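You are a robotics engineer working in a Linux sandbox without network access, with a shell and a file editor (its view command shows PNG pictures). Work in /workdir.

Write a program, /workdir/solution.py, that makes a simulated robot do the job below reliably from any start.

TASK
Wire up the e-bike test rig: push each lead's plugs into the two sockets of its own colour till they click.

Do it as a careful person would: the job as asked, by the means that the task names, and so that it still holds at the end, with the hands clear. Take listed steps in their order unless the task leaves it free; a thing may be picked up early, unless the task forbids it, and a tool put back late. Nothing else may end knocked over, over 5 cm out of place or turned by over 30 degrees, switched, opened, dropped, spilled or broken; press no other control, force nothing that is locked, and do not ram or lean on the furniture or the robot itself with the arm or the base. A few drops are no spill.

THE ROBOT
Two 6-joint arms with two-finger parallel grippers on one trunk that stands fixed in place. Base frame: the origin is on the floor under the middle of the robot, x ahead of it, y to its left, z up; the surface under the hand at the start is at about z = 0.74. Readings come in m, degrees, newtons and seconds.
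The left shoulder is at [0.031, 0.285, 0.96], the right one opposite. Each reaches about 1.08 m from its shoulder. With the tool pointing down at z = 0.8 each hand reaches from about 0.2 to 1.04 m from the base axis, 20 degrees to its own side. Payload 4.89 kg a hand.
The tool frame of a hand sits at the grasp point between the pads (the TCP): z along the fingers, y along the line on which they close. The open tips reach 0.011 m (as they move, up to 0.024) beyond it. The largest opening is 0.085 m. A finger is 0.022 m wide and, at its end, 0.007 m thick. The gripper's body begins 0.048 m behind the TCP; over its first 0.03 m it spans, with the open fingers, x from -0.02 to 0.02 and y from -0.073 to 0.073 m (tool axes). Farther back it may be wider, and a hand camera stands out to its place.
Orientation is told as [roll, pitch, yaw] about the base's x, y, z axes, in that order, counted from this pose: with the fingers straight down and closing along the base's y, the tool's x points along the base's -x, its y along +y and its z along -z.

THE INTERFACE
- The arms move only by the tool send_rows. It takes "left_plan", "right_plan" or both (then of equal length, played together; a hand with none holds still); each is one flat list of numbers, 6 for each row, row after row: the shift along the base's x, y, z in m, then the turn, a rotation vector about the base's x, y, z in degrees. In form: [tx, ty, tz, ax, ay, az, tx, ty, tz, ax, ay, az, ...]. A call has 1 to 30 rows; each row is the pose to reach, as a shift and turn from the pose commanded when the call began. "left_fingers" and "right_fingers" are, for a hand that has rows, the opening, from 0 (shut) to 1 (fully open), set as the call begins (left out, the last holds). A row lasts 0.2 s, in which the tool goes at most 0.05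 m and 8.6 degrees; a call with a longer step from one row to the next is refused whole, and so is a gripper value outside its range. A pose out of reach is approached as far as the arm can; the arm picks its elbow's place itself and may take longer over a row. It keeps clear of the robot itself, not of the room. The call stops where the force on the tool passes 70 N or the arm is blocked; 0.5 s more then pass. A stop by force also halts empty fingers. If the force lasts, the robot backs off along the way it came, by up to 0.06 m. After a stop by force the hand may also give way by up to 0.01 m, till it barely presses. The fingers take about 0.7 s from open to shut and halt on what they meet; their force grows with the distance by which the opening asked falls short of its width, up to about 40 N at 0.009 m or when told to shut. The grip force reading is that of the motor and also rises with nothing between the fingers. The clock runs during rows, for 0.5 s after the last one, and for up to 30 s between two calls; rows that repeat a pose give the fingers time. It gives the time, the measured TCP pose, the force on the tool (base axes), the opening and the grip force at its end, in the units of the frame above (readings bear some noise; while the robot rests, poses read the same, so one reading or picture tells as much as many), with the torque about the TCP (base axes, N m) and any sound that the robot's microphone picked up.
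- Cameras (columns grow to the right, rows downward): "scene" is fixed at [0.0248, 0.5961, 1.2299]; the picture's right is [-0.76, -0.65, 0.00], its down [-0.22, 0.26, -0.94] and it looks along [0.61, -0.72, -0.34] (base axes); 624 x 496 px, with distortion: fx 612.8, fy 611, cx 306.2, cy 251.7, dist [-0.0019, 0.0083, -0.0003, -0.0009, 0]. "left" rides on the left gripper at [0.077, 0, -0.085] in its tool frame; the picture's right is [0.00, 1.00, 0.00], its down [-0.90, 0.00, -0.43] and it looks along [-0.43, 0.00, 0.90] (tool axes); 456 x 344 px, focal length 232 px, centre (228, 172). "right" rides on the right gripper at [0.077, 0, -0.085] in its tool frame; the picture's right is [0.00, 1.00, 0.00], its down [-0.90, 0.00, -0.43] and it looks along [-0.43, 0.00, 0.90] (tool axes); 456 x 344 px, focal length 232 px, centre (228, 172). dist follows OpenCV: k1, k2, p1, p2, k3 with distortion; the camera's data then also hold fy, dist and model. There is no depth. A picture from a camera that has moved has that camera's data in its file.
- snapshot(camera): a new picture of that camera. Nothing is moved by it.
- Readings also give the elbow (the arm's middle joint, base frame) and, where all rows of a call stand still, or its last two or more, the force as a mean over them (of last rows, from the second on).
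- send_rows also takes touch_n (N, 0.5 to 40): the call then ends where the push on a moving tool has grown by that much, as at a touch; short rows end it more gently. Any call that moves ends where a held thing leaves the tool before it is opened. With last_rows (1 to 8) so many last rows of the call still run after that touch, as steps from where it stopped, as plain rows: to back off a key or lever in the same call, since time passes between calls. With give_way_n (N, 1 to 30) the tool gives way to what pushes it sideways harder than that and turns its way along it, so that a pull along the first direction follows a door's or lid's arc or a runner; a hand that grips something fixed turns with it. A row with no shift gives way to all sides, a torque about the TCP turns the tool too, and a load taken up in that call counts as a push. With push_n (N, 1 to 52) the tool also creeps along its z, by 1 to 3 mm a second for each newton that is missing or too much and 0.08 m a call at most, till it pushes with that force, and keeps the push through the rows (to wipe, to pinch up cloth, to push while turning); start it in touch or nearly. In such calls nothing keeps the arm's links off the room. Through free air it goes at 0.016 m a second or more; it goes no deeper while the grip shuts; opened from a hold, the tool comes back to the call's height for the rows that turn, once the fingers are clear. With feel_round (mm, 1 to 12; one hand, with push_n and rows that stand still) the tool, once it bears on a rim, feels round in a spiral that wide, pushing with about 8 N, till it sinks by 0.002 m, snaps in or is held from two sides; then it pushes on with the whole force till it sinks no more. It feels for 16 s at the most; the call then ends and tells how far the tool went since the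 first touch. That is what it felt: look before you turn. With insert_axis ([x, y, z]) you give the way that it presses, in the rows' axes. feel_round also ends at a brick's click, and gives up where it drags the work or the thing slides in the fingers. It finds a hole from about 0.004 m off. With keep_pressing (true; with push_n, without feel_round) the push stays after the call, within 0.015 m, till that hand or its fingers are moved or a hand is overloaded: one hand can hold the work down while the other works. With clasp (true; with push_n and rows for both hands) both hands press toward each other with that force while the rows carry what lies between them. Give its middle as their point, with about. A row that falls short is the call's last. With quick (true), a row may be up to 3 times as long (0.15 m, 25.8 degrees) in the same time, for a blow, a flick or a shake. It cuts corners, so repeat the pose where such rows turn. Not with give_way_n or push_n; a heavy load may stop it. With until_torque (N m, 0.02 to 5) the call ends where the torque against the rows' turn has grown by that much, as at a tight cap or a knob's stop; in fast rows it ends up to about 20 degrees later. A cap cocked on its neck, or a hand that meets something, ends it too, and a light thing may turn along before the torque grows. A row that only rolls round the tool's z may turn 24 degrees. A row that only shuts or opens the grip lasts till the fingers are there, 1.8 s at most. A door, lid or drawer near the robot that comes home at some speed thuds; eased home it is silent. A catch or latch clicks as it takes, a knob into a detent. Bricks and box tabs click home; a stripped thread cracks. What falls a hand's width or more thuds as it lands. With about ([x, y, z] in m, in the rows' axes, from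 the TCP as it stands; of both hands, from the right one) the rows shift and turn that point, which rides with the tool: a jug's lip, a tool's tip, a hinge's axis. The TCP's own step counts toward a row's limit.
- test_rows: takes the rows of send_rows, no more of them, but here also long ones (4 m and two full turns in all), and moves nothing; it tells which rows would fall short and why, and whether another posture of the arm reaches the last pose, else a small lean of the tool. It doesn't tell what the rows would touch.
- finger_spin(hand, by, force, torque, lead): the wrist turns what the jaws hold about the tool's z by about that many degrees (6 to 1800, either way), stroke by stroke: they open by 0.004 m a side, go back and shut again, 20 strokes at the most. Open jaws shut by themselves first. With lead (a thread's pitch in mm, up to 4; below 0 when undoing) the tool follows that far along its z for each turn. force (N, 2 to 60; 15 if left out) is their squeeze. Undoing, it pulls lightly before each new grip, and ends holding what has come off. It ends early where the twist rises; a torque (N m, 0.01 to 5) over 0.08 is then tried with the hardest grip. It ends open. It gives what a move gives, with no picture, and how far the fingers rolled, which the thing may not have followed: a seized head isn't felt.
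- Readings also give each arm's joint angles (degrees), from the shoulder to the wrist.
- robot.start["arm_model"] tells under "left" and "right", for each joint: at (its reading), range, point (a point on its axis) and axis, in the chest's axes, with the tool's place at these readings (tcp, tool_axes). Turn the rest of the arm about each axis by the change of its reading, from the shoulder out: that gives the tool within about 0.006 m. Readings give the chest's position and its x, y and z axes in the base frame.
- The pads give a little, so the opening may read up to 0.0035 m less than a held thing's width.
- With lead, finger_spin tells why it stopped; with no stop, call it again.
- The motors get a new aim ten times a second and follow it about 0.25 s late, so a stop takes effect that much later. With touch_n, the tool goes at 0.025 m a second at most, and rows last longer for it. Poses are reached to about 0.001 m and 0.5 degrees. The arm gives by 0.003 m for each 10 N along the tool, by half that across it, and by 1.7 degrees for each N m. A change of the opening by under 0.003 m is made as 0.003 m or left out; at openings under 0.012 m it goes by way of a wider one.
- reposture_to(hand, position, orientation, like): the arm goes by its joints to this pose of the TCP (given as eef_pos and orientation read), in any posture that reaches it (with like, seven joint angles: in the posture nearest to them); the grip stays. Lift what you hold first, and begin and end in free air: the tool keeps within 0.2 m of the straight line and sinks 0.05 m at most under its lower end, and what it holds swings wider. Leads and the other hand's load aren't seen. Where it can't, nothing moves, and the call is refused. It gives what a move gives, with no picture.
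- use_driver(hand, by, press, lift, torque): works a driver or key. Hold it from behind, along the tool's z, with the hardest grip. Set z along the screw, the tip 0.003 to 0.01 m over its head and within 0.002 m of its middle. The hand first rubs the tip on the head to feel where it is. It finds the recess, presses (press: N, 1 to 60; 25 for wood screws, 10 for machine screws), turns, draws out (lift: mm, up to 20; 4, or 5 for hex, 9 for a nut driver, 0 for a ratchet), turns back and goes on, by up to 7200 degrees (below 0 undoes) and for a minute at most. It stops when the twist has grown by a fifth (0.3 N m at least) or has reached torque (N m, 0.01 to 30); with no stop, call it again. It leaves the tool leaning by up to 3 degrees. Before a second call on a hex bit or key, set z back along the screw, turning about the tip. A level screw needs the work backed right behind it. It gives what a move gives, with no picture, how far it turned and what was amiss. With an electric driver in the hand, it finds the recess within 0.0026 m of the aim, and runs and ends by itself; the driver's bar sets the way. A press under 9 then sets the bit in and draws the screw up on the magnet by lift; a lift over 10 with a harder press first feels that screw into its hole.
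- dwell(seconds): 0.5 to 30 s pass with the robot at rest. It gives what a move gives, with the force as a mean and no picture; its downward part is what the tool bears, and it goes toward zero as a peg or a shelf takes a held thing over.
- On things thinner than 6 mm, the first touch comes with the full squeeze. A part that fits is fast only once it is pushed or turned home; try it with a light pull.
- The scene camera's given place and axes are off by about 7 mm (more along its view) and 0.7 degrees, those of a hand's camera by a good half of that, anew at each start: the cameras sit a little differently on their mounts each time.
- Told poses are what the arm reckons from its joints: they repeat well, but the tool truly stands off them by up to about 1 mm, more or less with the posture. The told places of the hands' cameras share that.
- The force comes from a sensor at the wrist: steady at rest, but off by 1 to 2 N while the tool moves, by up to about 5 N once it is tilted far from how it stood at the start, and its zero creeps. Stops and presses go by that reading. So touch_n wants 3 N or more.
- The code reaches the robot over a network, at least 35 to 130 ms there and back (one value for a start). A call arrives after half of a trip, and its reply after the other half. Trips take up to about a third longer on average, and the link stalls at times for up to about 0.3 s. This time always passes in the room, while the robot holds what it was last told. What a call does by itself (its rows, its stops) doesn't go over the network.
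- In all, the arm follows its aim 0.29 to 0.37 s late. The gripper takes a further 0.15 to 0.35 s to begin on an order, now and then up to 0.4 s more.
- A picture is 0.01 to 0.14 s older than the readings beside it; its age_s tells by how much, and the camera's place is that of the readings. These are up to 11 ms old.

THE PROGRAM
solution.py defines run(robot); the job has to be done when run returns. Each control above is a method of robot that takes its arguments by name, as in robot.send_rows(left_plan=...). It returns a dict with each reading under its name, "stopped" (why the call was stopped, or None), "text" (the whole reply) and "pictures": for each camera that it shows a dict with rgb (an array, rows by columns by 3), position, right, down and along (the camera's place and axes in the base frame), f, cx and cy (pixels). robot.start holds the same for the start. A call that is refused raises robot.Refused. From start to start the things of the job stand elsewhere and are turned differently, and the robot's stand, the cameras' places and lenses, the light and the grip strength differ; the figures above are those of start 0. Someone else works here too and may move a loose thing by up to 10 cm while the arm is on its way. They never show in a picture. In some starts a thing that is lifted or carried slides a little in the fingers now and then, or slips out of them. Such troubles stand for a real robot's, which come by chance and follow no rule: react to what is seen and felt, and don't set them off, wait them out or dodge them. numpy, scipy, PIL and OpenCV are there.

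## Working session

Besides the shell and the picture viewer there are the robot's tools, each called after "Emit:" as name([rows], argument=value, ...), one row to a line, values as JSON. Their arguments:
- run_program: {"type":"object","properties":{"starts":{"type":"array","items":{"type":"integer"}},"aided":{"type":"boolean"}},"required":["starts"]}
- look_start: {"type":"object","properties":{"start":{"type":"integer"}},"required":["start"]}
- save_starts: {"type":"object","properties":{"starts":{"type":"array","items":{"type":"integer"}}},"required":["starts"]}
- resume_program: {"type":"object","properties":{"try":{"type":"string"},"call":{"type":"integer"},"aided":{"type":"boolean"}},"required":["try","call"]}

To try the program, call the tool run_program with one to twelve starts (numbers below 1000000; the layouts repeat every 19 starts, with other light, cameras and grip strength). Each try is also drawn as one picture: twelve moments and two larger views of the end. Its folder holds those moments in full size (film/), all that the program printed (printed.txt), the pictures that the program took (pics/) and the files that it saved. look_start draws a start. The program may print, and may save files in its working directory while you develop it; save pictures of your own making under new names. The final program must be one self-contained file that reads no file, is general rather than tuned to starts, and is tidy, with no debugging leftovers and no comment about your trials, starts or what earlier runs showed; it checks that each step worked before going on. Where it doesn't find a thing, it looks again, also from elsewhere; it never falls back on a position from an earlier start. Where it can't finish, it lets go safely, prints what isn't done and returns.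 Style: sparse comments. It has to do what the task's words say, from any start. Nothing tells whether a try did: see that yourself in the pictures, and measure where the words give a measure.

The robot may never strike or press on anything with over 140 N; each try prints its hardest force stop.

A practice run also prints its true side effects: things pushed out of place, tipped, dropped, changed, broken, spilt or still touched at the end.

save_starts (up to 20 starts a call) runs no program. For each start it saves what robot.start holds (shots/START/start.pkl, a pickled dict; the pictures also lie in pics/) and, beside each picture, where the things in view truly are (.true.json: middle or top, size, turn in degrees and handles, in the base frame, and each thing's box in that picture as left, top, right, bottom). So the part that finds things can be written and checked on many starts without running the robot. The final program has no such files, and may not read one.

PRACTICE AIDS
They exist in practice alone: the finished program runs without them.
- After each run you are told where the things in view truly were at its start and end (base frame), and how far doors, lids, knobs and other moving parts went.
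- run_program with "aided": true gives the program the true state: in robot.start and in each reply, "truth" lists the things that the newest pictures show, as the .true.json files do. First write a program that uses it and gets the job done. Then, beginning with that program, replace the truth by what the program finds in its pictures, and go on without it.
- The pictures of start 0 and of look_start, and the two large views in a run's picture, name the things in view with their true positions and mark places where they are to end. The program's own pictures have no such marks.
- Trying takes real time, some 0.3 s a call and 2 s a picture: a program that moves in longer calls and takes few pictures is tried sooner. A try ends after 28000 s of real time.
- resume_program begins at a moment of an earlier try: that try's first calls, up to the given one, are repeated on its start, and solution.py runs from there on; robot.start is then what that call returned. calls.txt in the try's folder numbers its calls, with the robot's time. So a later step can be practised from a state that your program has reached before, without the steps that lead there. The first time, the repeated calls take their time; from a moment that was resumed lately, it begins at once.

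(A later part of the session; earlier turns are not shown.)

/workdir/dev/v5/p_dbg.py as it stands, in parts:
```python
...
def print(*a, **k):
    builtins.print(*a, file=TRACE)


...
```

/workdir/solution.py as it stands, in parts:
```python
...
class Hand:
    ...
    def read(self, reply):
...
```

```bash
cd /workdir/dev; sed -n 640,1070p ../solution.py
```

```text
         (0.0065, 0, 0.4, 1.5), (0.0065, 0, -0.4, 1.5)]
ENTRIES = np.array([(x, y, 0) for x in np.arange(-0.036, 0.037, 0.004) for y in np.arange(-0.04, 0.041, 0.004)])
EXITS = np.array([(x, y, 0) for x in np.arange(-0.08, 0.021, 0.01) for y in np.arange(-0.05, 0.051, 0.01)])


class Scene:
    """The leads as one survey shows them; filled maps the places of sockets that got a plug to their colours."""

    def __init__(self, looks, rig, filled):
        self.looks, self.rig = sorted(looks, key=lambda look: look.view.axes[2, 2]), rig
        self.seated = {s: colour for s, colour in filled.items() if not self.shows_empty(s, colour)}
        self.vacant = {colour: [s for s in SOCKETS[colour] if s not in self.seated] for colour in COLOURS}
        self.home = [Plug(colour, np.r_[rig.at(s, PLUG_FRONT, SOCKET_HEIGHT), rig.inward, 0], 1.0)
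                     for s, colour in self.seated.items()]
        self.plugs = {colour: find_plugs(looks, rig, colour, [plug for plug in self.home if plug.colour == colour])
                      for colour in COLOURS if self.vacant[colour]}
        self.cloud = find_cables(self.looks, rig, self.loose() + self.home)

    def loose(self):
        return [plug for plugs in self.plugs.values() for plug in plugs]

    def missing(self):
        return [colour for colour, plugs in self.plugs.items() if len(plugs) < len(self.vacant[colour])]

    def refine(self, look, plug):
        """Take in a close look at a plug; its better pose, or None if it no longer lies there."""
        self.looks = [look] + self.looks
        better = fit_plug(self.looks + [look], plug, self.rig.bench)
        if likeness([look], plug.colour, better.pose) < 0.4 or not lies_loose(self.rig, better):
            return None
        self.plugs[plug.colour] = [better if other is plug else other for other in self.plugs[plug.colour]]
        self.cloud = find_cables(self.looks, self.rig, self.loose() + self.home)
        return better

    def shows_empty(self, s, colour):
        """Whether some look sees clean through where a plug in this socket would be."""
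        for look in self.looks:
            pixels = look.view.project(self.rig.at(s, np.arange(0.018, 0.034, 0.002), SOCKET_HEIGHT))
            covered = np.maximum(sample(look.tints[colour], pixels), sample(look.others(colour), pixels))
            if look.shows(pixels).all() and covered.mean() < 0.15:
                return True
        return False

    def trace(self, plug, count=14):
        """Points down the plug's cable, 6 mm apart, each with the heading that leads back to the plug."""
        points = self.cloud[plug.colour]
        at, way, path, gaps = plug.centre + OUTLINE_T[0] * plug_axes(plug.pose), -unit(plug.heading), [], 0
        while len(path) < count and gaps < 4:
            ahead = at + 0.006 * way
            offset = points - ahead
            near = ((np.abs(offset @ way) < 0.004) & (np.abs(offset @ np.cross(UP, way)) < 0.006)
                    & (np.abs(offset[:, 2]) < 0.009))
            gaps = 0 if near.any() else gaps + 1
            if near.any():
                middle = offset[near].mean(0)
                ahead = ahead + middle - (middle @ way) * way
                way = (0.009 * way + ahead - at) * (1, 1, 0)
                way /= np.linalg.norm(way)
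            at = ahead
            path.append((at, np.arctan2(-way[1], -way[0]), gaps == 0))
        return [(point, heading) for point, heading, seen in path if seen]

    def presumed(self, colour):
        """For a plug that doesn't show: one at the far end of the cable, as far as that can be followed."""
        for other in self.home + self.loose():
            path = self.trace(other, 46) if other.colour == colour else []
            if path:
                point, heading = path[-1]
                return Plug(colour, np.r_[point + OUTLINE_T[0] * unit(heading), heading + np.pi, 0], 0.0)
        return None

    def arcs_over(self, plug, grip):
        """The finished leads that stand round the grip and under whose arcs the plug's cable runs out."""
        own = np.concatenate([plug_balls(plug.pose)[::-1, :3]] + [[at] for at, _ in self.trace(plug, 24)])
        fingers = grip.point + (0 if grip.entry is None else grip.entry)
        own = own[np.linalg.norm(own - fingers, axis=1).argmin():]
        arcs = []
        for colour, points in self.cloud.items():
            above = (cdist(own[:, :2], points[:, :2]) < 0.008) & (points[:, 2] > own[:, 2:] + 0.003)
            if not self.vacant[colour] and beyond(colour, self.rig.local(fingers)[0]) < 0.005 and above.any():
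                arcs.append(colour)
        return arcs

    def caught(self, plug, grip, socket):
        """Whether the way to the socket would drag another lead's arc taut."""
        return any(beyond(other, socket) > LONGEST_DRAG for other in self.arcs_over(plug, grip))

    def tails(self, colour):
        """Where this lead's cable leaves those of its plugs that are in."""
        return np.reshape([plug_balls(plug.pose)[0, :3] for plug in self.home if plug.colour == colour], (-1, 3))

    def obstacles(self, plug, cable):
        """All of the leads but this plug and the given stretch of its cable, as balls (x, y, z, radius, give)."""
        own = np.array([point for point, _ in cable] + list(plug_balls(plug.pose)[:, :3]))
        parts = [np.array([[9.0, 9.0, 0.0, 0.0, 1.0]])]
        for colour, points in self.cloud.items():
            if colour == plug.colour:
                points = points[cdist(points * (1, 1, 0.6), own * (1, 1, 0.6)).min(1) > 0.008]
            lever = cdist(points, self.tails(colour)).min(1, initial=1)
            parts.append(np.column_stack([points, 0 * lever + CABLE_RADIUS, np.clip(0.6 * lever, 0.002, 0.025)]))
        for others, give in ((self.loose(), 0.025), (self.home, 0.0001)):
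            parts += [np.insert(plug_balls(other.pose), 4, give, axis=1) for other in others if other is not plug]
        return np.concatenate(parts)


class Grip:
    """A way to take a plug or cable at a point; entry and exit are level offsets on the way in and out."""

    def __init__(self, bench, point, heading, radius, stance, span):
        (lean, depth, back, _), (slack, aside, self.skew, _) = stance, span
        heading += self.skew
        self.point, self.heading, self.radius, self.lean = point, heading, radius, lean
        self.opening = 2 * (radius + HALF_FINGER * abs(np.sin(self.skew))) / np.cos(self.skew) + slack
        self.axes, self.cost = tool_axes(heading, lean), stance[-1] + span[-1]
        self.level = np.array([unit(heading), unit(heading + np.pi / 2), UP])
        front, heel = self.axes @ (-HALF_FINGER, 0, TIP), self.axes @ (HALF_FINGER, 0, TIP)
        lowest = max(bench + 0.0006, point[2] - depth)
        self.position = point + (HALF_FINGER - back) * unit(heading) - front + aside * self.axes[:, 1]
        self.position[2] = lowest - heel[2]
        self.over = point[2] + radius + 0.002 - lowest
        self.entry, self.exit = None, np.zeros(3)

    def raised(self, by):
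        return self.position + self.axes[:, 2] * by / self.axes[2, 2]

    def aligned(self, plug):
        """The plug as the shutting fingers leave it."""
        return Plug(plug.colour, np.r_[self.point + turned(plug.centre - self.point, self.skew),
                                       plug.heading + self.skew, plug.pitch], plug.score)

    def room(self, balls):
        """How far each ball lies outside each of the open fingers' blocks, the space between them included."""
        x, y, z = ((balls[:, :3] - self.position) @ self.axes).T
        gaps = np.stack([np.abs(x), np.abs(y) - self.opening / 2, z], -1) - FINGER_BLOCKS[:, None]
        return np.linalg.norm(gaps.clip(0), axis=-1) + gaps.max(-1).clip(None, 0) - balls[:, 3]

    def hanging(self, balls):
        """Which balls are high enough for fingers that hover over the point to push them aside."""
        return (balls[:, :3] - self.raised(self.over)) @ self.axes[:, 2] < TIP - 0.0005

    def strain(self, rig, balls, entries, goals, opening):
        """How far fingers let down at entries push hanging balls on their way to goals, in shares of their give."""
        across = self.axes[:, :2]
        local = (balls[:, :3] - self.position) @ across
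        side = local - (entries @ across)[:, None]
        shut = FINGER_BLOCKS[1, :2] + balls[:, 3:4]
        pushed = (shut + (0, opening / 2) - np.sign(side) * (local - (goals @ across)[:, None])).clip(0)
        pushed = pushed * (1 + (np.sign(side) * (rig.axes[1] @ across)).clip(0))
        pushed = np.where(np.abs(side) > shut + 0.001, pushed, np.inf).min(-1)
        return (pushed / balls[:, 4]).max(-1, initial=0)


def within_turn(rig, heading):
    return abs(wrap(heading - rig.inward)) < WIDEST_TURN


def fits(rig, position, axes, opening):
    return reachable(position, axes) and rig_clearance(rig, position, axes, opening) > 0.001


def rate_grip(rig, grip, balls):
    """Choose the grip's entry and give its cost: below 1 it is clean, from BLOCKED on it would catch something."""
    if not (fits(rig, grip.position, grip.axes, grip.opening) and reachable(grip.raised(ENTRY_HEIGHT), grip.axes)):
        return np.inf
    room, hanging = grip.room(balls), grip.hanging(balls)
    if room[:, balls[:, 4] < 0.001].min(initial=1) < 0.0015:
        return np.inf
    low = room[:2, ~hanging].min(initial=1)
    cost = 250 * np.clip(0.003 - low, 0, 0.004) + (BLOCKED - 500 * low if low < -0.001 else 0)
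    cost += 3 * (-room[2:] / balls[:, 4]).max(initial=0)
    if room[:2, hanging].min(initial=1) > 0.001:
        return cost
    # Shut fingers go down beside the hanging cables and then shoulder them out of the way.
    entries, high = ENTRIES @ grip.level, balls[hanging]
    strain = grip.strain(rig, high, entries, 0 * entries, grip.opening)
    beside = np.abs(((high[:, :3] - grip.position - entries[:, None]) @ grip.axes)[..., :2]) - FINGER_BLOCKS[1, :2]
    gap = (beside.max(-1) - high[:, 3]).min(-1)
    prices = (1 + 20 * np.linalg.norm(entries, axis=1) + 2 * strain + 12 * (strain - 1).clip(0)
              + 300 * (0.004 - gap).clip(0))
    for choice in np.argsort(prices)[:25]:
        entry = entries[choice]
        if (prices[choice] < 20 and fits(rig, grip.raised(grip.over) + entry, grip.axes, 0)
                and reachable(grip.raised(ENTRY_HEIGHT) + entry, grip.axes)):
            grip.entry = entry
            return cost + prices[choice]
    return np.inf


def rate_exit(rig, grip, plug, balls):
    """Choose how to draw the plug out from under what hangs over it before lifting it, and give the cost."""
    exits, high = EXITS @ grip.level, balls[grip.hanging(balls)]
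    entry = np.zeros((1, 3)) if grip.entry is None else grip.entry[None]
    strain = grip.strain(rig, high, entry, exits, 2 * grip.radius)
    nose, across = np.linspace(grip.point, plug.centre + PIN_TIP * unit(plug.heading), 12), grip.axes[:, :2]
    over = balls[balls[:, 2] > plug.centre[2] + 0.006]
    prices = 25 * np.linalg.norm(exits, axis=1) + np.nan_to_num(1.5 * strain + 12 * (strain - 1).clip(0), posinf=20)
    if len(over):
        apart, nearest = cKDTree(over[:, :3] @ across).query((nose + exits[:, None]) @ across)
        overlap = (over[nearest, 3] + 0.007 - apart).clip(0, 0.004)
        prices += (overlap * np.where(over[nearest, 4] < 0.006, 2500, 900)).max(1)
    for choice in np.argsort(prices):
        if fits(rig, grip.raised(CLEAR_LIFT) + exits[choice], grip.axes, 2 * grip.radius):
            grip.exit = exits[choice]
            return prices[choice]
    return 0.0


def best_grip(rig, plug, point, heading, radius, balls, stances):
    """The best of the grips at a point."""
    balls = balls[np.linalg.norm((balls[:, :3] - point)[:, :2], axis=1) < 0.12]
    near = balls[np.linalg.norm((balls[:, :3] - point)[:, :2], axis=1) < 0.075]
    grips = []
    for stance, span in sorted(itertools.product(stances, SPANS), key=lambda pair: pair[0][-1] + pair[1][-1]):
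        if within_turn(rig, heading + span[2]) and all(other.cost > stance[-1] + span[-1] for other in grips):
            grip = Grip(rig.bench, point, heading, radius, stance, span)
            grip.cost += rate_grip(rig, grip, near)
            grips.append(grip)
    grips = [grip for grip in sorted(grips, key=lambda grip: grip.cost)[:4] if np.isfinite(grip.cost)]
    for grip in grips:
        grip.cost += 0.6 * rate_exit(rig, grip, grip.aligned(plug), balls)
    return min(grips, key=lambda grip: grip.cost, default=None)


def body_grip(scene, plug):
    """The best grip on the plug that is firm enough to push it home."""
    balls = scene.obstacles(plug, scene.trace(plug, 4))
    return best_grip(scene.rig, plug, plug.centre, plug.heading, PLUG_RADIUS, balls, FIRM_STANCES)


def count_near(marks, point, radius):
    return sum(np.linalg.norm((mark - point)[:2]) < radius for mark in marks)


def plan_shift(scene, plug, socket, failures, tried):
    """For a plug that can't be taken for good where it lies: a cost, a grip on it or its cable, and a goal."""
    rig, cable = scene.rig, scene.trace(plug, 24)
    balls = scene.obstacles(plug, cable)
    holds = [(plug.centre, plug.heading, PLUG_RADIUS, LIGHT_STANCES + [PINCH])]
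    for point, heading in cable[2:-2]:
        height = rig.bench + CABLE_RADIUS if point[2] < rig.bench + 0.008 else point[2]
        holds.append((np.r_[point[:2], height], heading, CABLE_RADIUS, LIGHT_STANCES))
    grips = []
    for (point, heading, radius, stances), facing in itertools.product(holds, (0, np.pi)):
        cost = 40 * np.linalg.norm(point - plug.centre) + SHUN * count_near(failures, point, 0.01)
        if sum(other.cost < cost for other in grips) < 5:
            grip = best_grip(rig, plug, point, heading + facing, radius, balls, stances)
            if grip:
                grip.cost += cost + 5 * scene.caught(plug, grip, socket)
                grips.append(grip)
    places, plans = free_places(scene, plug, socket, tried), []
    for grip in sorted(grips, key=lambda grip: grip.cost)[:5]:
        cost, goal = choose_goal(scene, plug, grip, places)
        if goal:
            plans.append((grip.cost + cost, grip, goal))
    return min(plans, key=lambda plan: plan[0], default=None)


def at_rest(spread):
    """Distance from the face and splay of a loose plug that has slid to lie so far beside its lead's seated one."""
    return 0.027 + 2.4 * spread ** 2, 5.5 * spread


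def resting_places(scene, plug):
    """Places (s, d, splay) where the plug's springy cable will let it lie, each with a cost."""
    rig, places = scene.rig, []
    anchors = [s for s in SOCKETS[plug.colour] if s in scene.seated]
    for anchor, side, spread in itertools.product(anchors, (1, -1), np.arange(0.04, 0.165, 0.01)):
        lies = [at_rest(spread)] + [(d, 0.21 + 7.5 * d + 0.7 * spread) for d in np.arange(0.1, 0.19, 0.02)]
        wrong_side = side * (scene.vacant[plug.colour][0] - anchor) < 0
        places += [(anchor + side * spread, d, side * splay, 2.0 * wrong_side) for d, splay in lies]
    if not anchors:
        for aside, back in itertools.product(np.arange(-0.08, 0.081, 0.01), np.arange(-0.06, 0.076, 0.015)):
            s, d, _ = rig.local(plug.centre + aside * unit(plug.heading + np.pi / 2) - back * unit(plug.heading))
            swung = wrap(plug.heading - rig.inward) + aside / 0.16
            places += [(s, d, swung - np.clip(swung, -turn, turn), 15 * abs(back) + 2 * turn) for turn in (0, 0.5, 1.2)]
    return [place for place in places if -0.31 < place[0] < 0.34 and 0.028 < place[1] < 0.185]


def free_places(scene, plug, socket, tried):
    """The best places for the plug to lie, each as a cost and the plug there."""
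    rig, balls = scene.rig, scene.obstacles(plug, scene.trace(plug, 36))
    everything = cKDTree(balls[:, :2])
    hanging = cKDTree(balls[(balls[:, 2] > rig.bench + 0.014) | (balls[:, 3] == 0), :2])
    barriers = [other for other in COLOURS if not scene.vacant[other] and beyond(other, socket) > LONGEST_DRAG]
    rough, places = [], []
    for s, d, splay, cost in resting_places(scene, plug):
        there = Plug(plug.colour, np.r_[rig.at(s, d, PLUG_RADIUS), rig.inward + splay, 0], 1.0)
        body, tail = (there.centre + np.outer(t, unit(there.heading)) for t in ((-0.014, 0, 0.014), (-0.035, -0.055)))
        moved = np.linalg.norm(there.centre - plug.centre) + 0.02 * abs(wrap(there.heading - plug.heading))
        cost += (200 * max(0.03 - everything.query(body[:, :2])[0].min(), 0)
                 + 60 * max(0.015 - everything.query(tail[:, :2])[0].min(), 0)
                 + 100 * max(0.02 - hanging.query(tail[:, :2])[0].min(), 0)
                 + 10 * moved + 200 * max(0.03 - moved, 0) + 2 * max(abs(splay) - 1.2, 0) + 100 * max(0.05 - d, 0)
                 + 3 * any(encloses(other, s, d) for other in barriers) + 3 * count_near(tried, there.centre, 0.025))
        rough.append((cost, there))
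    for cost, there in sorted(rough, key=lambda place: place[0])[:60]:
        grip = best_grip(rig, there, there.centre, there.heading, PLUG_RADIUS, balls, FIRM_STANCES)
        places.append((cost + (min(grip.cost, BLOCKED) if grip else BLOCKED), there))
    return sorted(places, key=lambda place: place[0])


def choose_goal(scene, plug, grip, places):
    """The cost and the goal (place, tool's position and axes, lift on the way) to which the grip brings the plug."""
    rig, best = scene.rig, (np.inf, None)
    balls, held = scene.obstacles(plug, scene.trace(plug, 36)), grip.aligned(plug)
    arcs = scene.arcs_over(plug, grip)
    fence = np.concatenate([scene.cloud[other] for other in arcs] + [[(9, 9, 9)]])
    tethers = [(scene.tails(other), TAUT_LENGTH) for other in arcs]
    tethers.append((scene.tails(plug.colour), TAUT_LENGTH + PIN_TIP - np.linalg.norm(grip.point - plug.centre)))
    for cost, there in places:
        turn = wrap(there.heading - held.heading)
        tool = there.centre + turned(grip.position - held.centre, turn)
        tool[2] = grip.position[2] - (grip.point[2] - rig.bench - grip.radius)
        way = np.linspace(grip.position + grip.exit, tool, 30)[:, :2]
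        trail = np.linspace(held.centre + grip.exit, there.centre, 30)[4:, :2]
        passed = (cdist(way, balls[:, :2]).min(0) < 0.02) | (cdist(trail, balls[:, :2]).min(0) < 0.008)
        lift = max((balls[passed, 2] - rig.bench).max(initial=0) + 0.008, CLEAR_LIFT)
        lift += 0.15 * np.linalg.norm(grip.point - plug.centre)
        cost += 30 * (lift - CLEAR_LIFT) + 6 * (cdist(way, fence[:, :2]).min() < 0.005)
        ends = [grip.point + grip.exit, tool + turned(grip.point - grip.position, turn)]
        cost += 500 * sum(max(cdist(ends, tails).sum(1).max() - length, 0) for tails, length in tethers)
        axes = tool_axes(grip.heading + turn, grip.lean)
        if (cost < best[0] and within_turn(rig, grip.heading + turn) and reachable(tool + ENTRY_HEIGHT * UP, axes)
                and fits(rig, tool - 0.003 * rig.axes[1], axes, grip.opening)):
            best = (cost, (there.centre, tool, axes, lift))
    return best


def arc(colour):
    """Where the cable of a lead that is plugged in at both ends will hang (s, d)."""
    low, high = sorted(SOCKETS[colour])
    share = np.linspace(0, 1, 41)
    return low + (high - low) * (share - 0.11 * np.sin(2 * np.pi * share)), 0.04 + 0.095 * np.sin(np.pi * share) ** 0.9


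def encloses(colour, s, d):
    return d < np.interp(s, *arc(colour), left=0, right=0) - 0.005


def beyond(colour, s):
    """How far a place lies outside the span of this lead's sockets."""
    return max(min(SOCKETS[colour]) - s, s - max(SOCKETS[colour]))


def overhung(socket, s, d):
    """How nearly a plug at (s, d) lies under the one in this socket, from 0 to 1."""
    return np.interp(abs(s - socket), [0.026, 0.05], [1, 0]) * np.interp(d, [0.04, 0.07], [1, 0])


def cover(colour, socket, s, d, tethered):
    """How badly this lead, once plugged in at both ends, stands in the way of a plug at (s, d)."""
    arc_s, arc_d = arc(colour)
    nearness = np.clip((0.034 - np.hypot(arc_s - s, arc_d - d - 0.01)) / 0.014, 0, 1)
    return max((nearness * np.interp(arc_d, [0.04, 0.07, 0.1, 0.13], [3, 2, 2, 3])).max(),
               (7 if tethered else 4) * max(overhung(end, s, d) for end in SOCKETS[colour]),
               np.interp(beyond(colour, socket), [0.04, 0.12], [0, 5]) * encloses(colour, s, d))


def clutter(scene, colour, start, end):
    """How badly this lead, lying loose, stands in the way of a plug that slides from start to end (s, d)."""
    points = np.concatenate([scene.cloud[colour]] + [plug_balls(plug.pose)[:, :3] for plug in scene.plugs[colour]])
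    apart = cdist(np.linspace(end, start, 10), scene.rig.local(points)[:, :2]).min(1)
    nearness = np.clip((0.026 - apart) / 0.008, 0, 1)
    return 2.0 * nearness[0] + 1.5 * nearness.max()


def drawn_along(spread, d, pull):
    """Where a plug slides to (spread, d) as its lead's other end is pulled so far towards the face and plugged in."""
    if spread > 0.16:
        return 0.16, 0.045 + 0.55 * d
    slide = min(np.interp(spread, [0.05, 0.1], [0.6, 0.2]) * pull, d - 0.026)
    return max(spread + 0.45 * slide, 0), d - slide


def openings(scene, colour):
    """The ways to go on with a lead: (plug, socket, where that plug lies, where the other lies, where it will lie)."""
    rig, (low, high) = scene.rig, sorted(SOCKETS[colour])
    plugs = scene.plugs[colour]
    places = [rig.local(plug.centre)[:2] for plug in plugs]
    if len(plugs) < 2:
        return [(plug, s, at, None, None) for plug, at in zip(plugs, places) for s in scene.vacant[colour]]
    across = unit(np.angle(sum(np.exp(1j * plug.heading) for plug in plugs)) + np.pi / 2)
    order = (0, 1) if (plugs[1].centre - plugs[0].centre) @ across > 0 else (1, 0)
    ways = []
    for (a, b), s, side in ((order, low, 1), (order[::-1], high, -1)):
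        spread, d = drawn_along(side * (places[b][0] - s), places[b][1], places[a][1] - PLUG_FRONT)
        ways.append((plugs[a], s, places[a], places[b], np.array([s + side * spread, d])))
    return ways


def rank_openings(scene):
    """The next plug and socket of each way to go on, with the trouble that it makes for the plugs still to come."""
    leads = frozenset(colour for colour in scene.plugs if scene.plugs[colour])
    ways = {colour: openings(scene, colour) for colour in leads}

    @functools.lru_cache(None)
    def hindrance(colour, k, other, unplugged):
        _, s, first, second, end = ways[colour][k]
        slides = [(s, first, first)] + ([] if end is None else [(sum(SOCKETS[colour]) - s, second, end)])
        return sum(clutter(scene, other, a, b) if unplugged else cover(other, socket, *b, tethered)
                   for tethered, (socket, a, b) in enumerate(slides))

    @functools.lru_cache(None)
    def own_price(colour, k):
        _, s, first, _, end = ways[colour][k]
        if end is None:
            return 3 * abs(first[0] - s)
        axes = tool_axes(scene.rig.inward + at_rest(end[0] - s)[1], 15)
        too_far = stretch(scene.rig.at(*end, 0.03), axes) - LONGEST_STRETCH
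        return 3 * abs(first[0] - s) + 7 * overhung(s, *end) + np.interp(too_far, [-0.01, 0.04], [0, 3])

    def price(colour, k, left):
        others = sum(hindrance(colour, k, other, other in left) for other in COLOURS if other != colour)
        return own_price(colour, k) + others

    @functools.lru_cache(None)
    def least(left):
        return min((price(colour, k, left) + least(left - {colour})
                    for colour in left for k in range(len(ways[colour]))), default=0)

    return [(price(colour, k, leads) + least(leads - {colour}) - 8 * (len(scene.vacant[colour]) < 2), way[0], way[1])
            for colour in COLOURS if colour in leads for k, way in enumerate(ways[colour])]


# Places for the hand's camera: s, d, h, then the tool's lean and turn in degrees.
OVERVIEW = (0.0, 0.30, 0.34, 20, 0)
RING_VIEWS = [(-0.22, 0.19, 0.12, 45, 0), (-0.10, 0.16, 0.12, 45, 35), (0.0, 0.15, 0.17, 20, 0),
              (0.10, 0.16, 0.12, 45, -35), (0.22, 0.19, 0.12, 45, 0)]
LEAD_VIEWS = [(-0.22, 0.185, 0.28, 0, 0), (-0.10, 0.30, 0.24, 22, 0), (0.12, 0.185, 0.28, 0, 0),
              (0.22, 0.29, 0.22, 22, 0)]
OTHER_VIEWS = [(-0.26, 0.28, 0.24, 15, 0), (-0.12, 0.17, 0.22, 0, 0), (0.0, 0.30, 0.22, 22, 0),
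```

```bash
cd /workdir/dev; cat > lint.py <<'E'
import ast,re,collections
src=open('/workdir/solution.py').read(); tree=ast.parse(src)
print('long',[(i+1,len(l)) for i,l in enumerate(src.splitlines()) if len(l)>120])
words=collections.Counter(re.findall(r'[A-Za-z_]\w*',src))
defs=set()
for n in ast.walk(tree):
    if isinstance(n,(ast.FunctionDef,ast.ClassDef)): defs.add(n.name)
    elif isinstance(n,ast.alias): defs.add(n.asname or n.name)
    elif isinstance(n,ast.Name) and isinstance(n.ctx,ast.Store): defs.add(n.id)
    elif isinstance(n,ast.Attribute) and isinstance(n.ctx,ast.Store): defs.add(n.attr)
print('once',[d for d in defs if words[d]<2])
loads={n.attr for n in ast.walk(tree) if isinstance(n,ast.Attribute) and isinstance(n.ctx,ast.Load)}
print('attrs never read',{n.attr for n in ast.walk(tree) if isinstance(n,ast.Attribute) and isinstance(n.ctx,ast.Store)}-loads)
for f in ast.walk(tree):
    if isinstance(f,ast.FunctionDef):
        st={n.id for n in ast.walk(f) if isinstance(n,ast.Name) and isinstance(n.ctx,ast.Store)}|{a.arg for a in f.args.args}
        ld={n.id for n in ast.walk(f) if isinstance(n,ast.Name) and isinstance(n.ctx,ast.Load)}
        if st-ld-{'_','self'}: print('unused in',f.name,st-ld-{'_','self'})
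import builtins
allnames={n.id for n in ast.walk(tree) if isinstance(n,ast.Name) and isinstance(n.ctx,ast.Load)}
args={a.arg for n in ast.walk(tree) if isinstance(n,(ast.FunctionDef,ast.Lambda)) for a in n.args.args+n.args.kwonlyargs+[x for x in (n.args.vararg,n.args.kwarg) if x]}
exc={n.name for n in ast.walk(tree) if isinstance(n,ast.ExceptHandler)}
print('undefined',allnames-defs-args-exc-set(dir(builtins)))
print('leftovers',[l for l in src.splitlines() if re.search(r'dbg|note_|note\(|truth|open\(|pickle|print\(',l)])
E
python lint.py; sed -n 1385,1418p ../solution.py
```

```text
long []
once ['run']
attrs never read set()
undefined set()
leftovers ['        print("Not done: the rig\'s sockets were not found, so nothing is plugged in.")', '        print("A move was refused:", refusal)', '    print("Not done: " + "; ".join(job.undone()) if job.undone() else "All twelve plugs have clicked home.")']
                doubtful, self.doubtful = self.doubtful, set()
                for s in sorted(doubtful & set(scene.seated)):
                    self.press_again(s)
            elif not self.uncover(scene):
                break
            scene = self.survey()
        self.filled = scene.seated

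    def undone(self):
        return [f"a {colour} plug " + ("did not click" if s in self.filled else "is not in")
                for colour in COLOURS for s in SOCKETS[colour] if s not in self.filled or not self.clicked[s]]


def holds(hand, radius):
    return 1.6 * radius - 0.002 < hand.width < 2 * radius + 0.002


def within_reach(position, axes):
    while stretch(position, axes) > LONGEST_STRETCH:
        position = position + 0.02 * (SHOULDER - position) * (1, 1, 0)
    return position


def run(robot):
    job = Job(robot)
    if not job.locate_rig():
        print("Not done: the rig's sockets were not found, so nothing is plugged in.")
        return
    try:
        job.wire()
    except robot.Refused as refusal:
        print("A move was refused:", refusal)
        job.rise(0.02)
    print("Not done: " + "; ".join(job.undone()) if job.undone() else "All twelve plugs have clicked home.")
```

Emit:
run_program(starts=[200,201,202,203,204,205,206,207,208,209,210,211])

```text
start 200: the program ran to its end; ended at 652 s after 340 calls; force stops 0; side effects: none; picture: runs/027_start200/film.png
truly, at the start (base frame, m): red lead middle [0.851, 0.235, 0.743]; red plug middle [0.903, 0.153, 0.746], turned -160.0 degrees; red plug middle [0.864, 0.139, 0.746], turned -160.0 degrees; purple lead middle [0.768, 0.164, 0.745]; purple plug middle [0.799, 0.071, 0.746], turned -172.0 degrees; purple plug middle [0.755, 0.069, 0.747], turned -176.0 degrees; green lead middle [0.544, 0.189, 0.743]; green plug middle [0.614, 0.122, 0.746], turned -146.0 degrees; green plug middle [0.579, 0.099, 0.746], turned -146.0 degrees; blue lead middle [0.739, 0.145, 0.743]; blue plug middle [0.71, 0.05, 0.746], turned 150.0 degrees; blue plug middle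 [0.67, 0.078, 0.746], turned 150.0 degrees; white lead middle [0.443, 0.141, 0.743]; white plug middle [0.46, 0.049, 0.746], turned -175.0 degrees; white plug middle [0.418, 0.045, 0.746], turned -175.0 degrees; yellow lead middle [0.345, 0.206, 0.743]
truly, at the end (base frame, m): red lead middle [0.816, 0.087, 0.77]; red plug middle [0.92, 0.011, 0.78], turned -180.0 degrees; red plug middle [0.71, 0.011, 0.78], turned 179.0 degrees; purple lead middle [0.764, 0.095, 0.765]; purple plug middle [0.85, 0.011, 0.78], turned -179.0 degrees; purple plug middle [0.678, 0.011, 0.78], turned 179.0 degrees; green lead middle [0.697, 0.096, 0.771]; green plug middle [0.78, 0.011, 0.78], turned -180.0 degrees; green plug middle [0.614, 0.011, 0.78], turned -180.0 degrees; blue lead middle [0.563, 0.096, 0.766]; blue plug middle [0.646, 0.011, 0.78], turned -179.0 degrees; blue plug middle [0.48, 0.011, 0.78], turned 179.0 degrees; white lead middle [0.5, 0.093, 0.765]; white plug middle [0.582, 0.011, 0.78], turned -180.0 degrees; white plug middle [0.41, 0.011, 0.78], turned 180.0 degrees; yellow lead middle [0.445, 0.087, 0.771]
All twelve plugs have clicked home.

start 201: the program ran to its end; ended at 680 s after 344 calls; force stops 0; side effects: none; picture: runs/027_start201/film.png
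truly, at the start (base frame, m): red lead middle [0.876, 0.094, 0.743]; red plug middle [0.875, -0.004, 0.746], turned 167.0 degrees; red plug middle [0.834, 0.006, 0.746], turned 167.0 degrees; purple lead middle [0.743, 0.133, 0.743]; purple plug middle [0.746, 0.036, 0.746], turned 169.0 degrees; purple plug middle [0.705, 0.044, 0.746], turned 169.0 degrees; green lead middle [0.509, 0.126, 0.744]; green plug middle [0.56, 0.046, 0.746], turned -162.0 degrees; green plug middle [0.521, 0.027, 0.747], turned -164.0 degrees; blue lead middle [0.643, 0.087, 0.743]; blue plug middle [0.657, -0.009, 0.746], turned 176.0 degrees; blue plug middle [0.615, -0.006, 0.746], turned 176.0 degrees; white lead middle [0.471, 0.12, 0.745]; white plug middle [0.441, 0.025, 0.746], turned 152.0 degrees; white plug middle [0.401, 0.052, 0.746], turned 147.0 degrees; yellow lead middle [0.282, 0.168, 0.743]
truly, at the end (base frame, m): red lead middle [0.765, 0.037, 0.768]; red plug middle [0.87, -0.039, 0.78], turned -179.0 degrees; red plug middle [0.66, -0.039, 0.78], turned 179.0 degrees; purple lead middle [0.711, 0.044, 0.762]; purple plug middle [0.799, -0.039, 0.78], turned -179.0 degrees; purple plug middle [0.628, -0.039, 0.78], turned 180.0 degrees; green lead middle [0.619, 0.021, 0.776]; green plug middle [0.73, -0.039, 0.78], turned 1.0 degrees; green plug middle [0.564, -0.039, 0.78], turned 0.0 degrees; blue lead middle [0.514, 0.048, 0.777]; blue plug middle [0.596, -0.039, 0.78], turned -179.0 degrees; blue plug middle [0.43, -0.039, 0.78], turned 179.0 degrees; white lead middle [0.473, 0.027, 0.769]; white plug middle [0.533, -0.039, 0.78], turned 178.0 degrees; white plug middle [0.36, -0.039, 0.78], turned 179.0 degrees; yellow lead middle [0.395, 0.037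, 0.769]
All twelve plugs have clicked home.

start 202: the program ran to its end; ended at 664 s after 346 calls; force stops 0; side effects: none; picture: runs/027_start202/film.png
truly, at the start (base frame, m): red lead middle [0.803, 0.312, 0.743]; red plug middle [0.889, 0.267, 0.746], turned -130.0 degrees; red plug middle [0.862, 0.235, 0.746], turned -130.0 degrees; purple lead middle [0.67, 0.283, 0.744]; purple plug middle [0.753, 0.235, 0.746], turned -133.0 degrees; purple plug middle [0.727, 0.204, 0.747], turned -133.0 degrees; green lead middle [0.535, 0.067, 0.743]; green plug middle [0.632, 0.062, 0.746], turned -106.0 degrees; green plug middle [0.62, 0.021, 0.746], turned -106.0 degrees; blue lead middle [0.717, 0.195, 0.743]; blue plug middle [0.794, 0.135, 0.746], turned -141.0 degrees; blue plug middle [0.761, 0.108, 0.746], turned -140.0 degrees; white lead middle [0.484, -0.02, 0.743]; white plug middle [0.573, -0.059, 0.746], turned -126.0 degrees; white plug middle [0.548, -0.093, 0.746], turned -126.0 degrees; yellow lead middle [0.371, -0.018, 0.743]
truly, at the end (base frame, m): red lead middle [0.8, 0.215, 0.769]; red plug middle [0.925, 0.234, 0.78], turned -134.0 degrees; red plug middle [0.777, 0.086, 0.78], turned -136.0 degrees; purple lead middle [0.756, 0.183, 0.767]; purple plug middle [0.876, 0.185, 0.78], turned -136.0 degrees; purple plug middle [0.754, 0.063, 0.78], turned -135.0 degrees; green lead middle [0.707, 0.136, 0.768]; green plug middle [0.826, 0.135, 0.78], turned -134.0 degrees; green plug middle [0.709, 0.018, 0.78], turned -136.0 degrees; blue lead middle [0.615, 0.045, 0.777]; blue plug middle [0.731, 0.041, 0.781], turned -135.0 degrees; blue plug middle [0.614, -0.077, 0.78], turned -135.0 degrees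; white lead middle [0.567, -0.007, 0.764]; white plug middle [0.686, -0.005, 0.779], turned -135.0 degrees; white plug middle [0.565, -0.126, 0.78], turned -136.0 degrees; yellow lead middle [0.536, -0.048, 0.769]
All twelve plugs have clicked home.

start 203: the program ran to its end; ended at 667 s after 344 calls; force stops 0; side effects: none; picture: runs/027_start203/film.png
truly, at the start (base frame, m): red lead middle [0.889, 0.103, 0.743]; red plug middle [0.938, 0.019, 0.746], turned -162.0 degrees; red plug middle [0.898, 0.007, 0.746], turned -162.0 degrees; purple lead middle [0.807, 0.074, 0.743]; purple plug middle [0.829, -0.023, 0.746], turned -178.0 degrees; purple plug middle [0.789, -0.019, 0.746], turned -178.0 degrees; green lead middle [0.621, 0.084, 0.744]; green plug middle [0.618, -0.007, 0.746], turned 175.0 degrees; green plug middle [0.576, -0.004, 0.746], turned 175.0 degrees; blue lead middle [0.74, 0.073, 0.743]; blue plug middle [0.744, -0.022, 0.746], turned 171.0 degrees; blue plug middle [0.706, -0.019, 0.746], turned 170.0 degrees; white lead middle [0.644, 0.16, 0.743]; white plug middle [0.671, 0.067, 0.746], turned -176.0 degrees; white plug middle [0.629, 0.064, 0.746], turned -177.0 degrees; yellow lead middle [0.515, 0.076, 0.743]
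truly, at the end (base frame, m): red lead middle [0.867, 0.038, 0.771]; red plug middle [0.97, -0.039, 0.78], turned -179.0 degrees; red plug middle [0.761, -0.038, 0.779], turned 178.0 degrees; purple lead middle [0.808, 0.04, 0.76]; purple plug middle [0.901, -0.038, 0.78], turned 177.0 degrees; purple plug middle [0.728, -0.039, 0.78], turned 179.0 degrees; green lead middle [0.755, 0.043, 0.765]; green plug middle [0.83, -0.039, 0.78], turned -179.0 degrees; green plug middle [0.664, -0.039, 0.78], turned 179.0 degrees; blue lead middle [0.614, 0.047, 0.769]; blue plug middle [0.696, -0.039, 0.78], turned 179.0 degrees; blue plug middle [0.53, -0.039, 0.78], turned 180.0 degrees; white lead middle [0.546, 0.044, 0.765]; white plug middle [0.632, -0.038, 0.779], turned -180.0 degrees; white plug middle [0.46, -0.039, 0.78], turned 179.0 degrees; yellow lead middle [0.495, 0.036, 0.767]
All twelve plugs have clicked home.

start 204: the program ran to its end; ended at 708 s after 351 calls; force stops 0; side effects: none; picture: runs/027_start204/film.png
truly, at the start (base frame, m): red lead middle [0.921, 0.185, 0.743]; red plug middle [0.931, 0.088, 0.746], turned 173.0 degrees; red plug middle [0.889, 0.093, 0.746], turned 173.0 degrees; purple lead middle [0.797, 0.154, 0.743]; purple plug middle [0.796, 0.057, 0.746], turned 166.0 degrees; purple plug middle [0.755, 0.066, 0.746], turned 166.0 degrees; green lead middle [0.555, 0.153, 0.743]; green plug middle [0.618, 0.079, 0.746], turned -152.0 degrees; green plug middle [0.581, 0.059, 0.746], turned -152.0 degrees; blue lead middle [0.715, 0.15, 0.743]; blue plug middle [0.706, 0.053, 0.746], turned 162.0 degrees; blue plug middle [0.666, 0.066, 0.746], turned 162.0 degrees; white lead middle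 [0.531, 0.188, 0.745]; white plug middle [0.509, 0.092, 0.747], turned 156.0 degrees; white plug middle [0.469, 0.113, 0.746], turned 153.0 degrees; yellow lead middle [0.428, 0.185, 0.743]
truly, at the end (base frame, m): red lead middle [0.816, 0.087, 0.772]; red plug middle [0.92, 0.011, 0.78], turned -180.0 degrees; red plug middle [0.71, 0.011, 0.78], turned 179.0 degrees; purple lead middle [0.765, 0.095, 0.765]; purple plug middle [0.85, 0.011, 0.78], turned -179.0 degrees; purple plug middle [0.678, 0.011, 0.78], turned 179.0 degrees; green lead middle [0.698, 0.095, 0.766]; green plug middle [0.78, 0.011, 0.78], turned -179.0 degrees; green plug middle [0.614, 0.011, 0.78], turned 179.0 degrees; blue lead middle [0.564, 0.097, 0.77]; blue plug middle [0.646, 0.011, 0.78], turned -180.0 degrees; blue plug middle [0.48, 0.011, 0.78], turned 180.0 degrees; white lead middle [0.493, 0.093, 0.768]; white plug middle [0.582, 0.011, 0.78], turned -179.0 degrees; white plug middle [0.41, 0.012, 0.78], turned 180.0 degrees; yellow lead middle [0.445, 0.086, 0.768]
All twelve plugs have clicked home.

start 205: the program ran to its end; ended at 723 s after 383 calls; force stops 0; side effects: none; picture: runs/027_start205/film.png
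truly, at the start (base frame, m): red lead middle [0.861, 0.024, 0.743]; red plug middle [0.911, -0.06, 0.746], turned -162.0 degrees; red plug middle [0.871, -0.072, 0.746], turned -162.0 degrees; purple lead middle [0.748, 0.085, 0.743]; purple plug middle [0.81, 0.01, 0.746], turned -153.0 degrees; purple plug middle [0.773, -0.009, 0.746], turned -153.0 degrees; green lead middle [0.629, 0.095, 0.743]; green plug middle [0.614, -0.001, 0.746], turned 159.0 degrees; green plug middle [0.575, 0.014, 0.746], turned 159.0 degrees; blue lead middle [0.694, 0.018, 0.743]; blue plug middle [0.691, -0.079, 0.746], turned 166.0 degrees; blue plug middle [0.65, -0.069, 0.746], turned 166.0 degrees; white lead middle [0.488, 0.116, 0.744]; white plug middle [0.486, 0.018, 0.747], turned 168.0 degrees; white plug middle [0.446, 0.029, 0.746], turned 166.0 degrees; yellow lead middle [0.493, 0.019, 0.743]
truly, at the end (base frame, m): red lead middle [0.81, -0.012, 0.77]; red plug middle [0.919, -0.088, 0.78], turned -177.0 degrees; red plug middle [0.711, -0.088, 0.78], turned 178.0 degrees; purple lead middle [0.773, -0.01, 0.764]; purple plug middle [0.85, -0.089, 0.78], turned 180.0 degrees; purple plug middle [0.678, -0.089, 0.78], turned 179.0 degrees; green lead middle [0.697, -0.004, 0.77]; green plug middle [0.78, -0.089, 0.78], turned -180.0 degrees; green plug middle [0.614, -0.089, 0.78], turned -180.0 degrees; blue lead middle [0.562, -0.004, 0.765]; blue plug middle [0.646, -0.089, 0.78], turned -179.0 degrees; blue plug middle [0.48, -0.089, 0.78], turned 179.0 degrees; white lead middle [0.498, -0.016, 0.774]; white plug middle [0.41, -0.089, 0.78], turned 179.0 degrees; white plug middle [0.582, -0.089, 0.78], turned -180.0 degrees; yellow lead middle [0.445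, -0.016, 0.761]
All twelve plugs have clicked home.

start 206: the program ran to its end; ended at 765 s after 370 calls; force stops 0; side effects: none; picture: runs/027_start206/film.png
truly, at the start (base frame, m): red lead middle [0.892, 0.106, 0.743]; red plug middle [0.881, 0.009, 0.746], turned 161.0 degrees; red plug middle [0.842, 0.023, 0.746], turned 161.0 degrees; purple lead middle [0.727, 0.178, 0.743]; purple plug middle [0.752, 0.084, 0.746], turned -177.0 degrees; purple plug middle [0.71, 0.082, 0.746], turned -177.0 degrees; green lead middle [0.535, 0.12, 0.743]; green plug middle [0.528, 0.023, 0.746], turned 164.0 degrees; green plug middle [0.488, 0.035, 0.746], turned 164.0 degrees; blue lead middle [0.649, 0.119, 0.743]; blue plug middle [0.647, 0.021, 0.746], turned 166.0 degrees; blue plug middle [0.606, 0.031, 0.746], turned 166.0 degrees; white lead middle [0.453, 0.164, 0.743]; white plug middle [0.44, 0.068, 0.746], turned 159.0 degrees; white plug middle [0.4, 0.083, 0.746], turned 159.0 degrees; yellow lead middle [0.332, 0.108, 0.743]
truly, at the end (base frame, m): red lead middle [0.766, 0.037, 0.767]; red plug middle [0.87, -0.039, 0.78], turned -180.0 degrees; red plug middle [0.66, -0.039, 0.78], turned 179.0 degrees; purple lead middle [0.713, 0.044, 0.763]; purple plug middle [0.8, -0.039, 0.78], turned -179.0 degrees; purple plug middle [0.628, -0.039, 0.78], turned 180.0 degrees; green lead middle [0.649, 0.046, 0.766]; green plug middle [0.729, -0.038, 0.779], turned -178.0 degrees; green plug middle [0.565, -0.038, 0.779], turned 179.0 degrees; blue lead middle [0.514, 0.047, 0.769]; blue plug middle [0.596, -0.039, 0.78], turned 179.0 degrees; blue plug middle [0.43, -0.038, 0.779], turned 179.0 degrees; white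 lead middle [0.445, 0.045, 0.765]; white plug middle [0.531, -0.038, 0.779], turned -178.0 degrees; white plug middle [0.36, -0.039, 0.78], turned 179.0 degrees; yellow lead middle [0.402, 0.016, 0.775]
All twelve plugs have clicked home.

start 207: the program ran to its end; ended at 744 s after 372 calls; force stops 0; side effects: none; picture: runs/027_start207/film.png
truly, at the start (base frame, m): red lead middle [0.827, 0.117, 0.743]; red plug middle [0.866, 0.028, 0.746], turned -169.0 degrees; red plug middle [0.825, 0.02, 0.746], turned -169.0 degrees; purple lead middle [0.699, 0.187, 0.743]; purple plug middle [0.722, 0.093, 0.746], turned -179.0 degrees; purple plug middle [0.68, 0.092, 0.746], turned -179.0 degrees; green lead middle [0.552, 0.068, 0.743]; green plug middle [0.531, -0.027, 0.746], turned 155.0 degrees; green plug middle [0.493, -0.009, 0.746], turned 155.0 degrees; blue lead middle [0.647, 0.079, 0.743]; blue plug middle [0.656, -0.019, 0.746], turned 169.0 degrees; blue plug middle [0.615, -0.011, 0.746], turned 169.0 degrees; white lead middle [0.402, 0.13, 0.743]; white plug middle [0.42, 0.043, 0.746], turned -165.0 degrees; white plug middle [0.379, 0.033, 0.746], turned -165.0 degrees; yellow lead middle [0.374, 0.193, 0.743]
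truly, at the end (base frame, m): red lead middle [0.765, 0.037, 0.77]; red plug middle [0.87, -0.039, 0.78], turned -179.0 degrees; red plug middle [0.66, -0.039, 0.78], turned 179.0 degrees; purple lead middle [0.714, 0.045, 0.765]; purple plug middle [0.8, -0.039, 0.78], turned -180.0 degrees; purple plug middle [0.628, -0.039, 0.78], turned 179.0 degrees; green lead middle [0.65, 0.045, 0.767]; green plug middle [0.73, -0.039, 0.78], turned -180.0 degrees; green plug middle [0.564, -0.039, 0.78], turned 180.0 degrees; blue lead middle [0.512, 0.046, 0.767]; blue plug middle [0.596, -0.039, 0.78], turned -179.0 degrees; blue plug middle [0.43, -0.039, 0.78], turned 179.0 degrees; white lead middle [0.452, 0.044, 0.768]; white plug middle [0.532, -0.039, 0.78], turned -180.0 degrees; white plug middle [0.36, -0.039, 0.779], turned 180.0 degrees; yellow lead middle [0.395, 0.038, 0.769]
All twelve plugs have clicked home.

start 208: the program ran to its end; ended at 796 s after 401 calls; force stops 0; side effects: none; picture: runs/027_start208/film.png
truly, at the start (base frame, m): red lead middle [0.74, 0.286, 0.743]; red plug middle [0.819, 0.229, 0.746], turned -139.0 degrees; red plug middle [0.788, 0.201, 0.746], turned -139.0 degrees; purple lead middle [0.751, 0.136, 0.743]; purple plug middle [0.847, 0.12, 0.746], turned -112.0 degrees; purple plug middle [0.831, 0.081, 0.746], turned -112.0 degrees; green lead middle [0.614, 0.009, 0.743]; green plug middle [0.667, -0.072, 0.746], turned -159.0 degrees; green plug middle [0.628, -0.087, 0.746], turned -159.0 degrees; blue lead middle [0.65, 0.111, 0.743]; blue plug middle [0.744, 0.088, 0.746], turned -117.0 degrees; blue plug middle [0.725, 0.05, 0.746], turned -117.0 degrees; white lead middle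 [0.487, -0.077, 0.743]; white plug middle [0.58, -0.104, 0.746], turned -119.0 degrees; white plug middle [0.56, -0.141, 0.746], turned -119.0 degrees; yellow lead middle [0.439, -0.154, 0.743]
truly, at the end (base frame, m): red lead middle [0.794, 0.139, 0.769]; red plug middle [0.925, 0.163, 0.78], turned -134.0 degrees; red plug middle [0.777, 0.015, 0.78], turned -136.0 degrees; purple lead middle [0.766, 0.115, 0.763]; purple plug middle [0.876, 0.114, 0.78], turned -135.0 degrees; purple plug middle [0.754, -0.007, 0.78], turned -136.0 degrees; green lead middle [0.708, 0.065, 0.77]; green plug middle [0.826, 0.064, 0.78], turned -135.0 degrees; green plug middle [0.709, -0.053, 0.78], turned -135.0 degrees; blue lead middle [0.619, -0.026, 0.762]; blue plug middle [0.731, -0.03, 0.78], turned -134.0 degrees; blue plug middle [0.614, -0.147, 0.78], turned -136.0 degrees; white lead middle [0.563, -0.087, 0.766]; white plug middle [0.686, -0.075, 0.779], turned -134.0 degrees; white plug middle [0.565, -0.197, 0.78], turned -135.0 degrees; yellow lead middle [0.541, -0.114, 0.771]
All twelve plugs have clicked home.

start 209: the program ran to its end; ended at 929 s after 477 calls; force stops 0; side effects: none; picture: runs/027_start209/film.png
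truly, at the start (base frame, m): red lead middle [0.914, 0.092, 0.743]; red plug middle [0.918, -0.005, 0.746], turned 169.0 degrees; red plug middle [0.876, 0.003, 0.746], turned 169.0 degrees; purple lead middle [0.818, 0.021, 0.743]; purple plug middle [0.854, -0.069, 0.746], turned -171.0 degrees; purple plug middle [0.812, -0.076, 0.746], turned -171.0 degrees; green lead middle [0.592, 0.032, 0.743]; green plug middle [0.611, -0.063, 0.746], turned 179.0 degrees; green plug middle [0.569, -0.062, 0.746], turned 179.0 degrees; blue lead middle [0.713, 0.044, 0.743]; blue plug middle [0.731, -0.052, 0.746], turned 178.0 degrees; blue plug middle [0.689, -0.05, 0.746], turned 178.0 degrees; white lead middle [0.475, 0.051, 0.743]; white plug middle [0.477, -0.046, 0.746], turned 169.0 degrees; white plug middle [0.436, -0.038, 0.746], turned 169.0 degrees; yellow lead middle [0.37, 0.06, 0.743]
truly, at the end (base frame, m): red lead middle [0.811, -0.012, 0.774]; red plug middle [0.92, -0.088, 0.78], turned 180.0 degrees; red plug middle [0.71, -0.088, 0.78], turned 180.0 degrees; purple lead middle [0.769, -0.012, 0.766]; purple plug middle [0.85, -0.088, 0.78], turned -180.0 degrees; purple plug middle [0.678, -0.088, 0.78], turned 180.0 degrees; green lead middle [0.697, -0.006, 0.761]; green plug middle [0.78, -0.088, 0.78], turned -180.0 degrees; green plug middle [0.614, -0.088, 0.78], turned 180.0 degrees; blue lead middle [0.563, -0.003, 0.768]; blue plug middle [0.646, -0.088, 0.78], turned -180.0 degrees; blue plug middle [0.48, -0.089, 0.78], turned 180.0 degrees; white lead middle [0.487, -0.011, 0.764]; white plug middle [0.582, -0.088, 0.78], turned -180.0 degrees; white plug middle [0.41, -0.088, 0.779], turned 180.0 degrees; yellow lead middle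 [0.45, -0.014, 0.769]
All twelve plugs have clicked home.

start 210: the program ran to its end; ended at 732 s after 350 calls; force stops 0; side effects: none; picture: runs/027_start210/film.png
truly, at the start (base frame, m): red lead middle [0.8, 0.1, 0.743]; red plug middle [0.854, 0.019, 0.746], turned -159.0 degrees; red plug middle [0.815, 0.004, 0.746], turned -159.0 degrees; purple lead middle [0.689, 0.187, 0.743]; purple plug middle [0.7, 0.09, 0.751], turned 177.0 degrees; purple plug middle [0.67, 0.094, 0.747], turned -180.0 degrees; green lead middle [0.54, 0.09, 0.743]; green plug middle [0.533, -0.007, 0.746], turned 164.0 degrees; green plug middle [0.493, 0.005, 0.746], turned 164.0 degrees; blue lead middle [0.682, 0.095, 0.743]; blue plug middle [0.664, 0.0, 0.746], turned 155.0 degrees; blue plug middle [0.624, 0.016, 0.746], turned 156.0 degrees; white lead middle [0.448, 0.156, 0.743]; white plug middle [0.438, 0.059, 0.746], turned 161.0 degrees; white plug middle [0.398, 0.072, 0.746], turned 161.0 degrees; yellow lead middle [0.291, 0.174, 0.743]
truly, at the end (base frame, m): red lead middle [0.765, 0.037, 0.768]; red plug middle [0.87, -0.039, 0.78], turned -179.0 degrees; red plug middle [0.66, -0.039, 0.78], turned 180.0 degrees; purple lead middle [0.715, 0.045, 0.767]; purple plug middle [0.8, -0.039, 0.78], turned -180.0 degrees; purple plug middle [0.628, -0.039, 0.78], turned 179.0 degrees; green lead middle [0.647, 0.046, 0.77]; green plug middle [0.73, -0.039, 0.78], turned -180.0 degrees; green plug middle [0.564, -0.039, 0.78], turned 180.0 degrees; blue lead middle [0.513, 0.046, 0.764]; blue plug middle [0.596, -0.039, 0.78], turned -179.0 degrees; blue plug middle [0.43, -0.039, 0.78], turned 179.0 degrees; white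 lead middle [0.446, 0.044, 0.763]; white plug middle [0.532, -0.038, 0.779], turned -180.0 degrees; white plug middle [0.36, -0.039, 0.78], turned 179.0 degrees; yellow lead middle [0.395, 0.038, 0.773]
All twelve plugs have clicked home.

start 211: the program ran to its end; ended at 645 s after 352 calls; force stops 0; side effects: none; picture: runs/027_start211/film.png
truly, at the start (base frame, m): red lead middle [0.865, 0.087, 0.743]; red plug middle [0.846, -0.009, 0.746], turned 156.0 degrees; red plug middle [0.808, 0.008, 0.746], turned 156.0 degrees; purple lead middle [0.706, 0.066, 0.743]; purple plug middle [0.732, -0.028, 0.746], turned -177.0 degrees; purple plug middle [0.69, -0.029, 0.746], turned -177.0 degrees; green lead middle [0.528, 0.101, 0.743]; green plug middle [0.542, 0.005, 0.746], turned 176.0 degrees; green plug middle [0.5, 0.008, 0.746], turned 176.0 degrees; blue lead middle [0.63, 0.09, 0.743]; blue plug middle [0.623, -0.007, 0.746], turned 163.0 degrees; blue plug middle [0.582, 0.005, 0.746], turned 163.0 degrees; white lead middle [0.39, 0.076, 0.743]; white plug middle [0.422, -0.013, 0.746], turned -168.0 degrees; white plug middle [0.381, -0.022, 0.746], turned -168.0 degrees; yellow lead middle [0.304, 0.18, 0.743]
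truly, at the end (base frame, m): red lead middle [0.759, 0.036, 0.77]; red plug middle [0.87, -0.039, 0.78], turned -179.0 degrees; red plug middle [0.66, -0.038, 0.779], turned -179.0 degrees; purple lead middle [0.722, 0.04, 0.763]; purple plug middle [0.8, -0.039, 0.78], turned 178.0 degrees; purple plug middle [0.628, -0.039, 0.78], turned 179.0 degrees; green lead middle [0.647, 0.046, 0.771]; green plug middle [0.73, -0.039, 0.78], turned -179.0 degrees; green plug middle [0.564, -0.039, 0.781], turned 180.0 degrees; blue lead middle [0.513, 0.046, 0.766]; blue plug middle [0.596, -0.039, 0.78], turned -179.0 degrees; blue plug middle [0.43, -0.039, 0.78], turned 180.0 degrees; white lead middle [0.448, 0.044, 0.765]; white plug middle [0.532, -0.039, 0.78], turned -180.0 degrees; white plug middle [0.36, -0.039, 0.78], turned 179.0 degrees; yellow lead middle [0.395, 0.037, 0.771]
All twelve plugs have clicked home.
```

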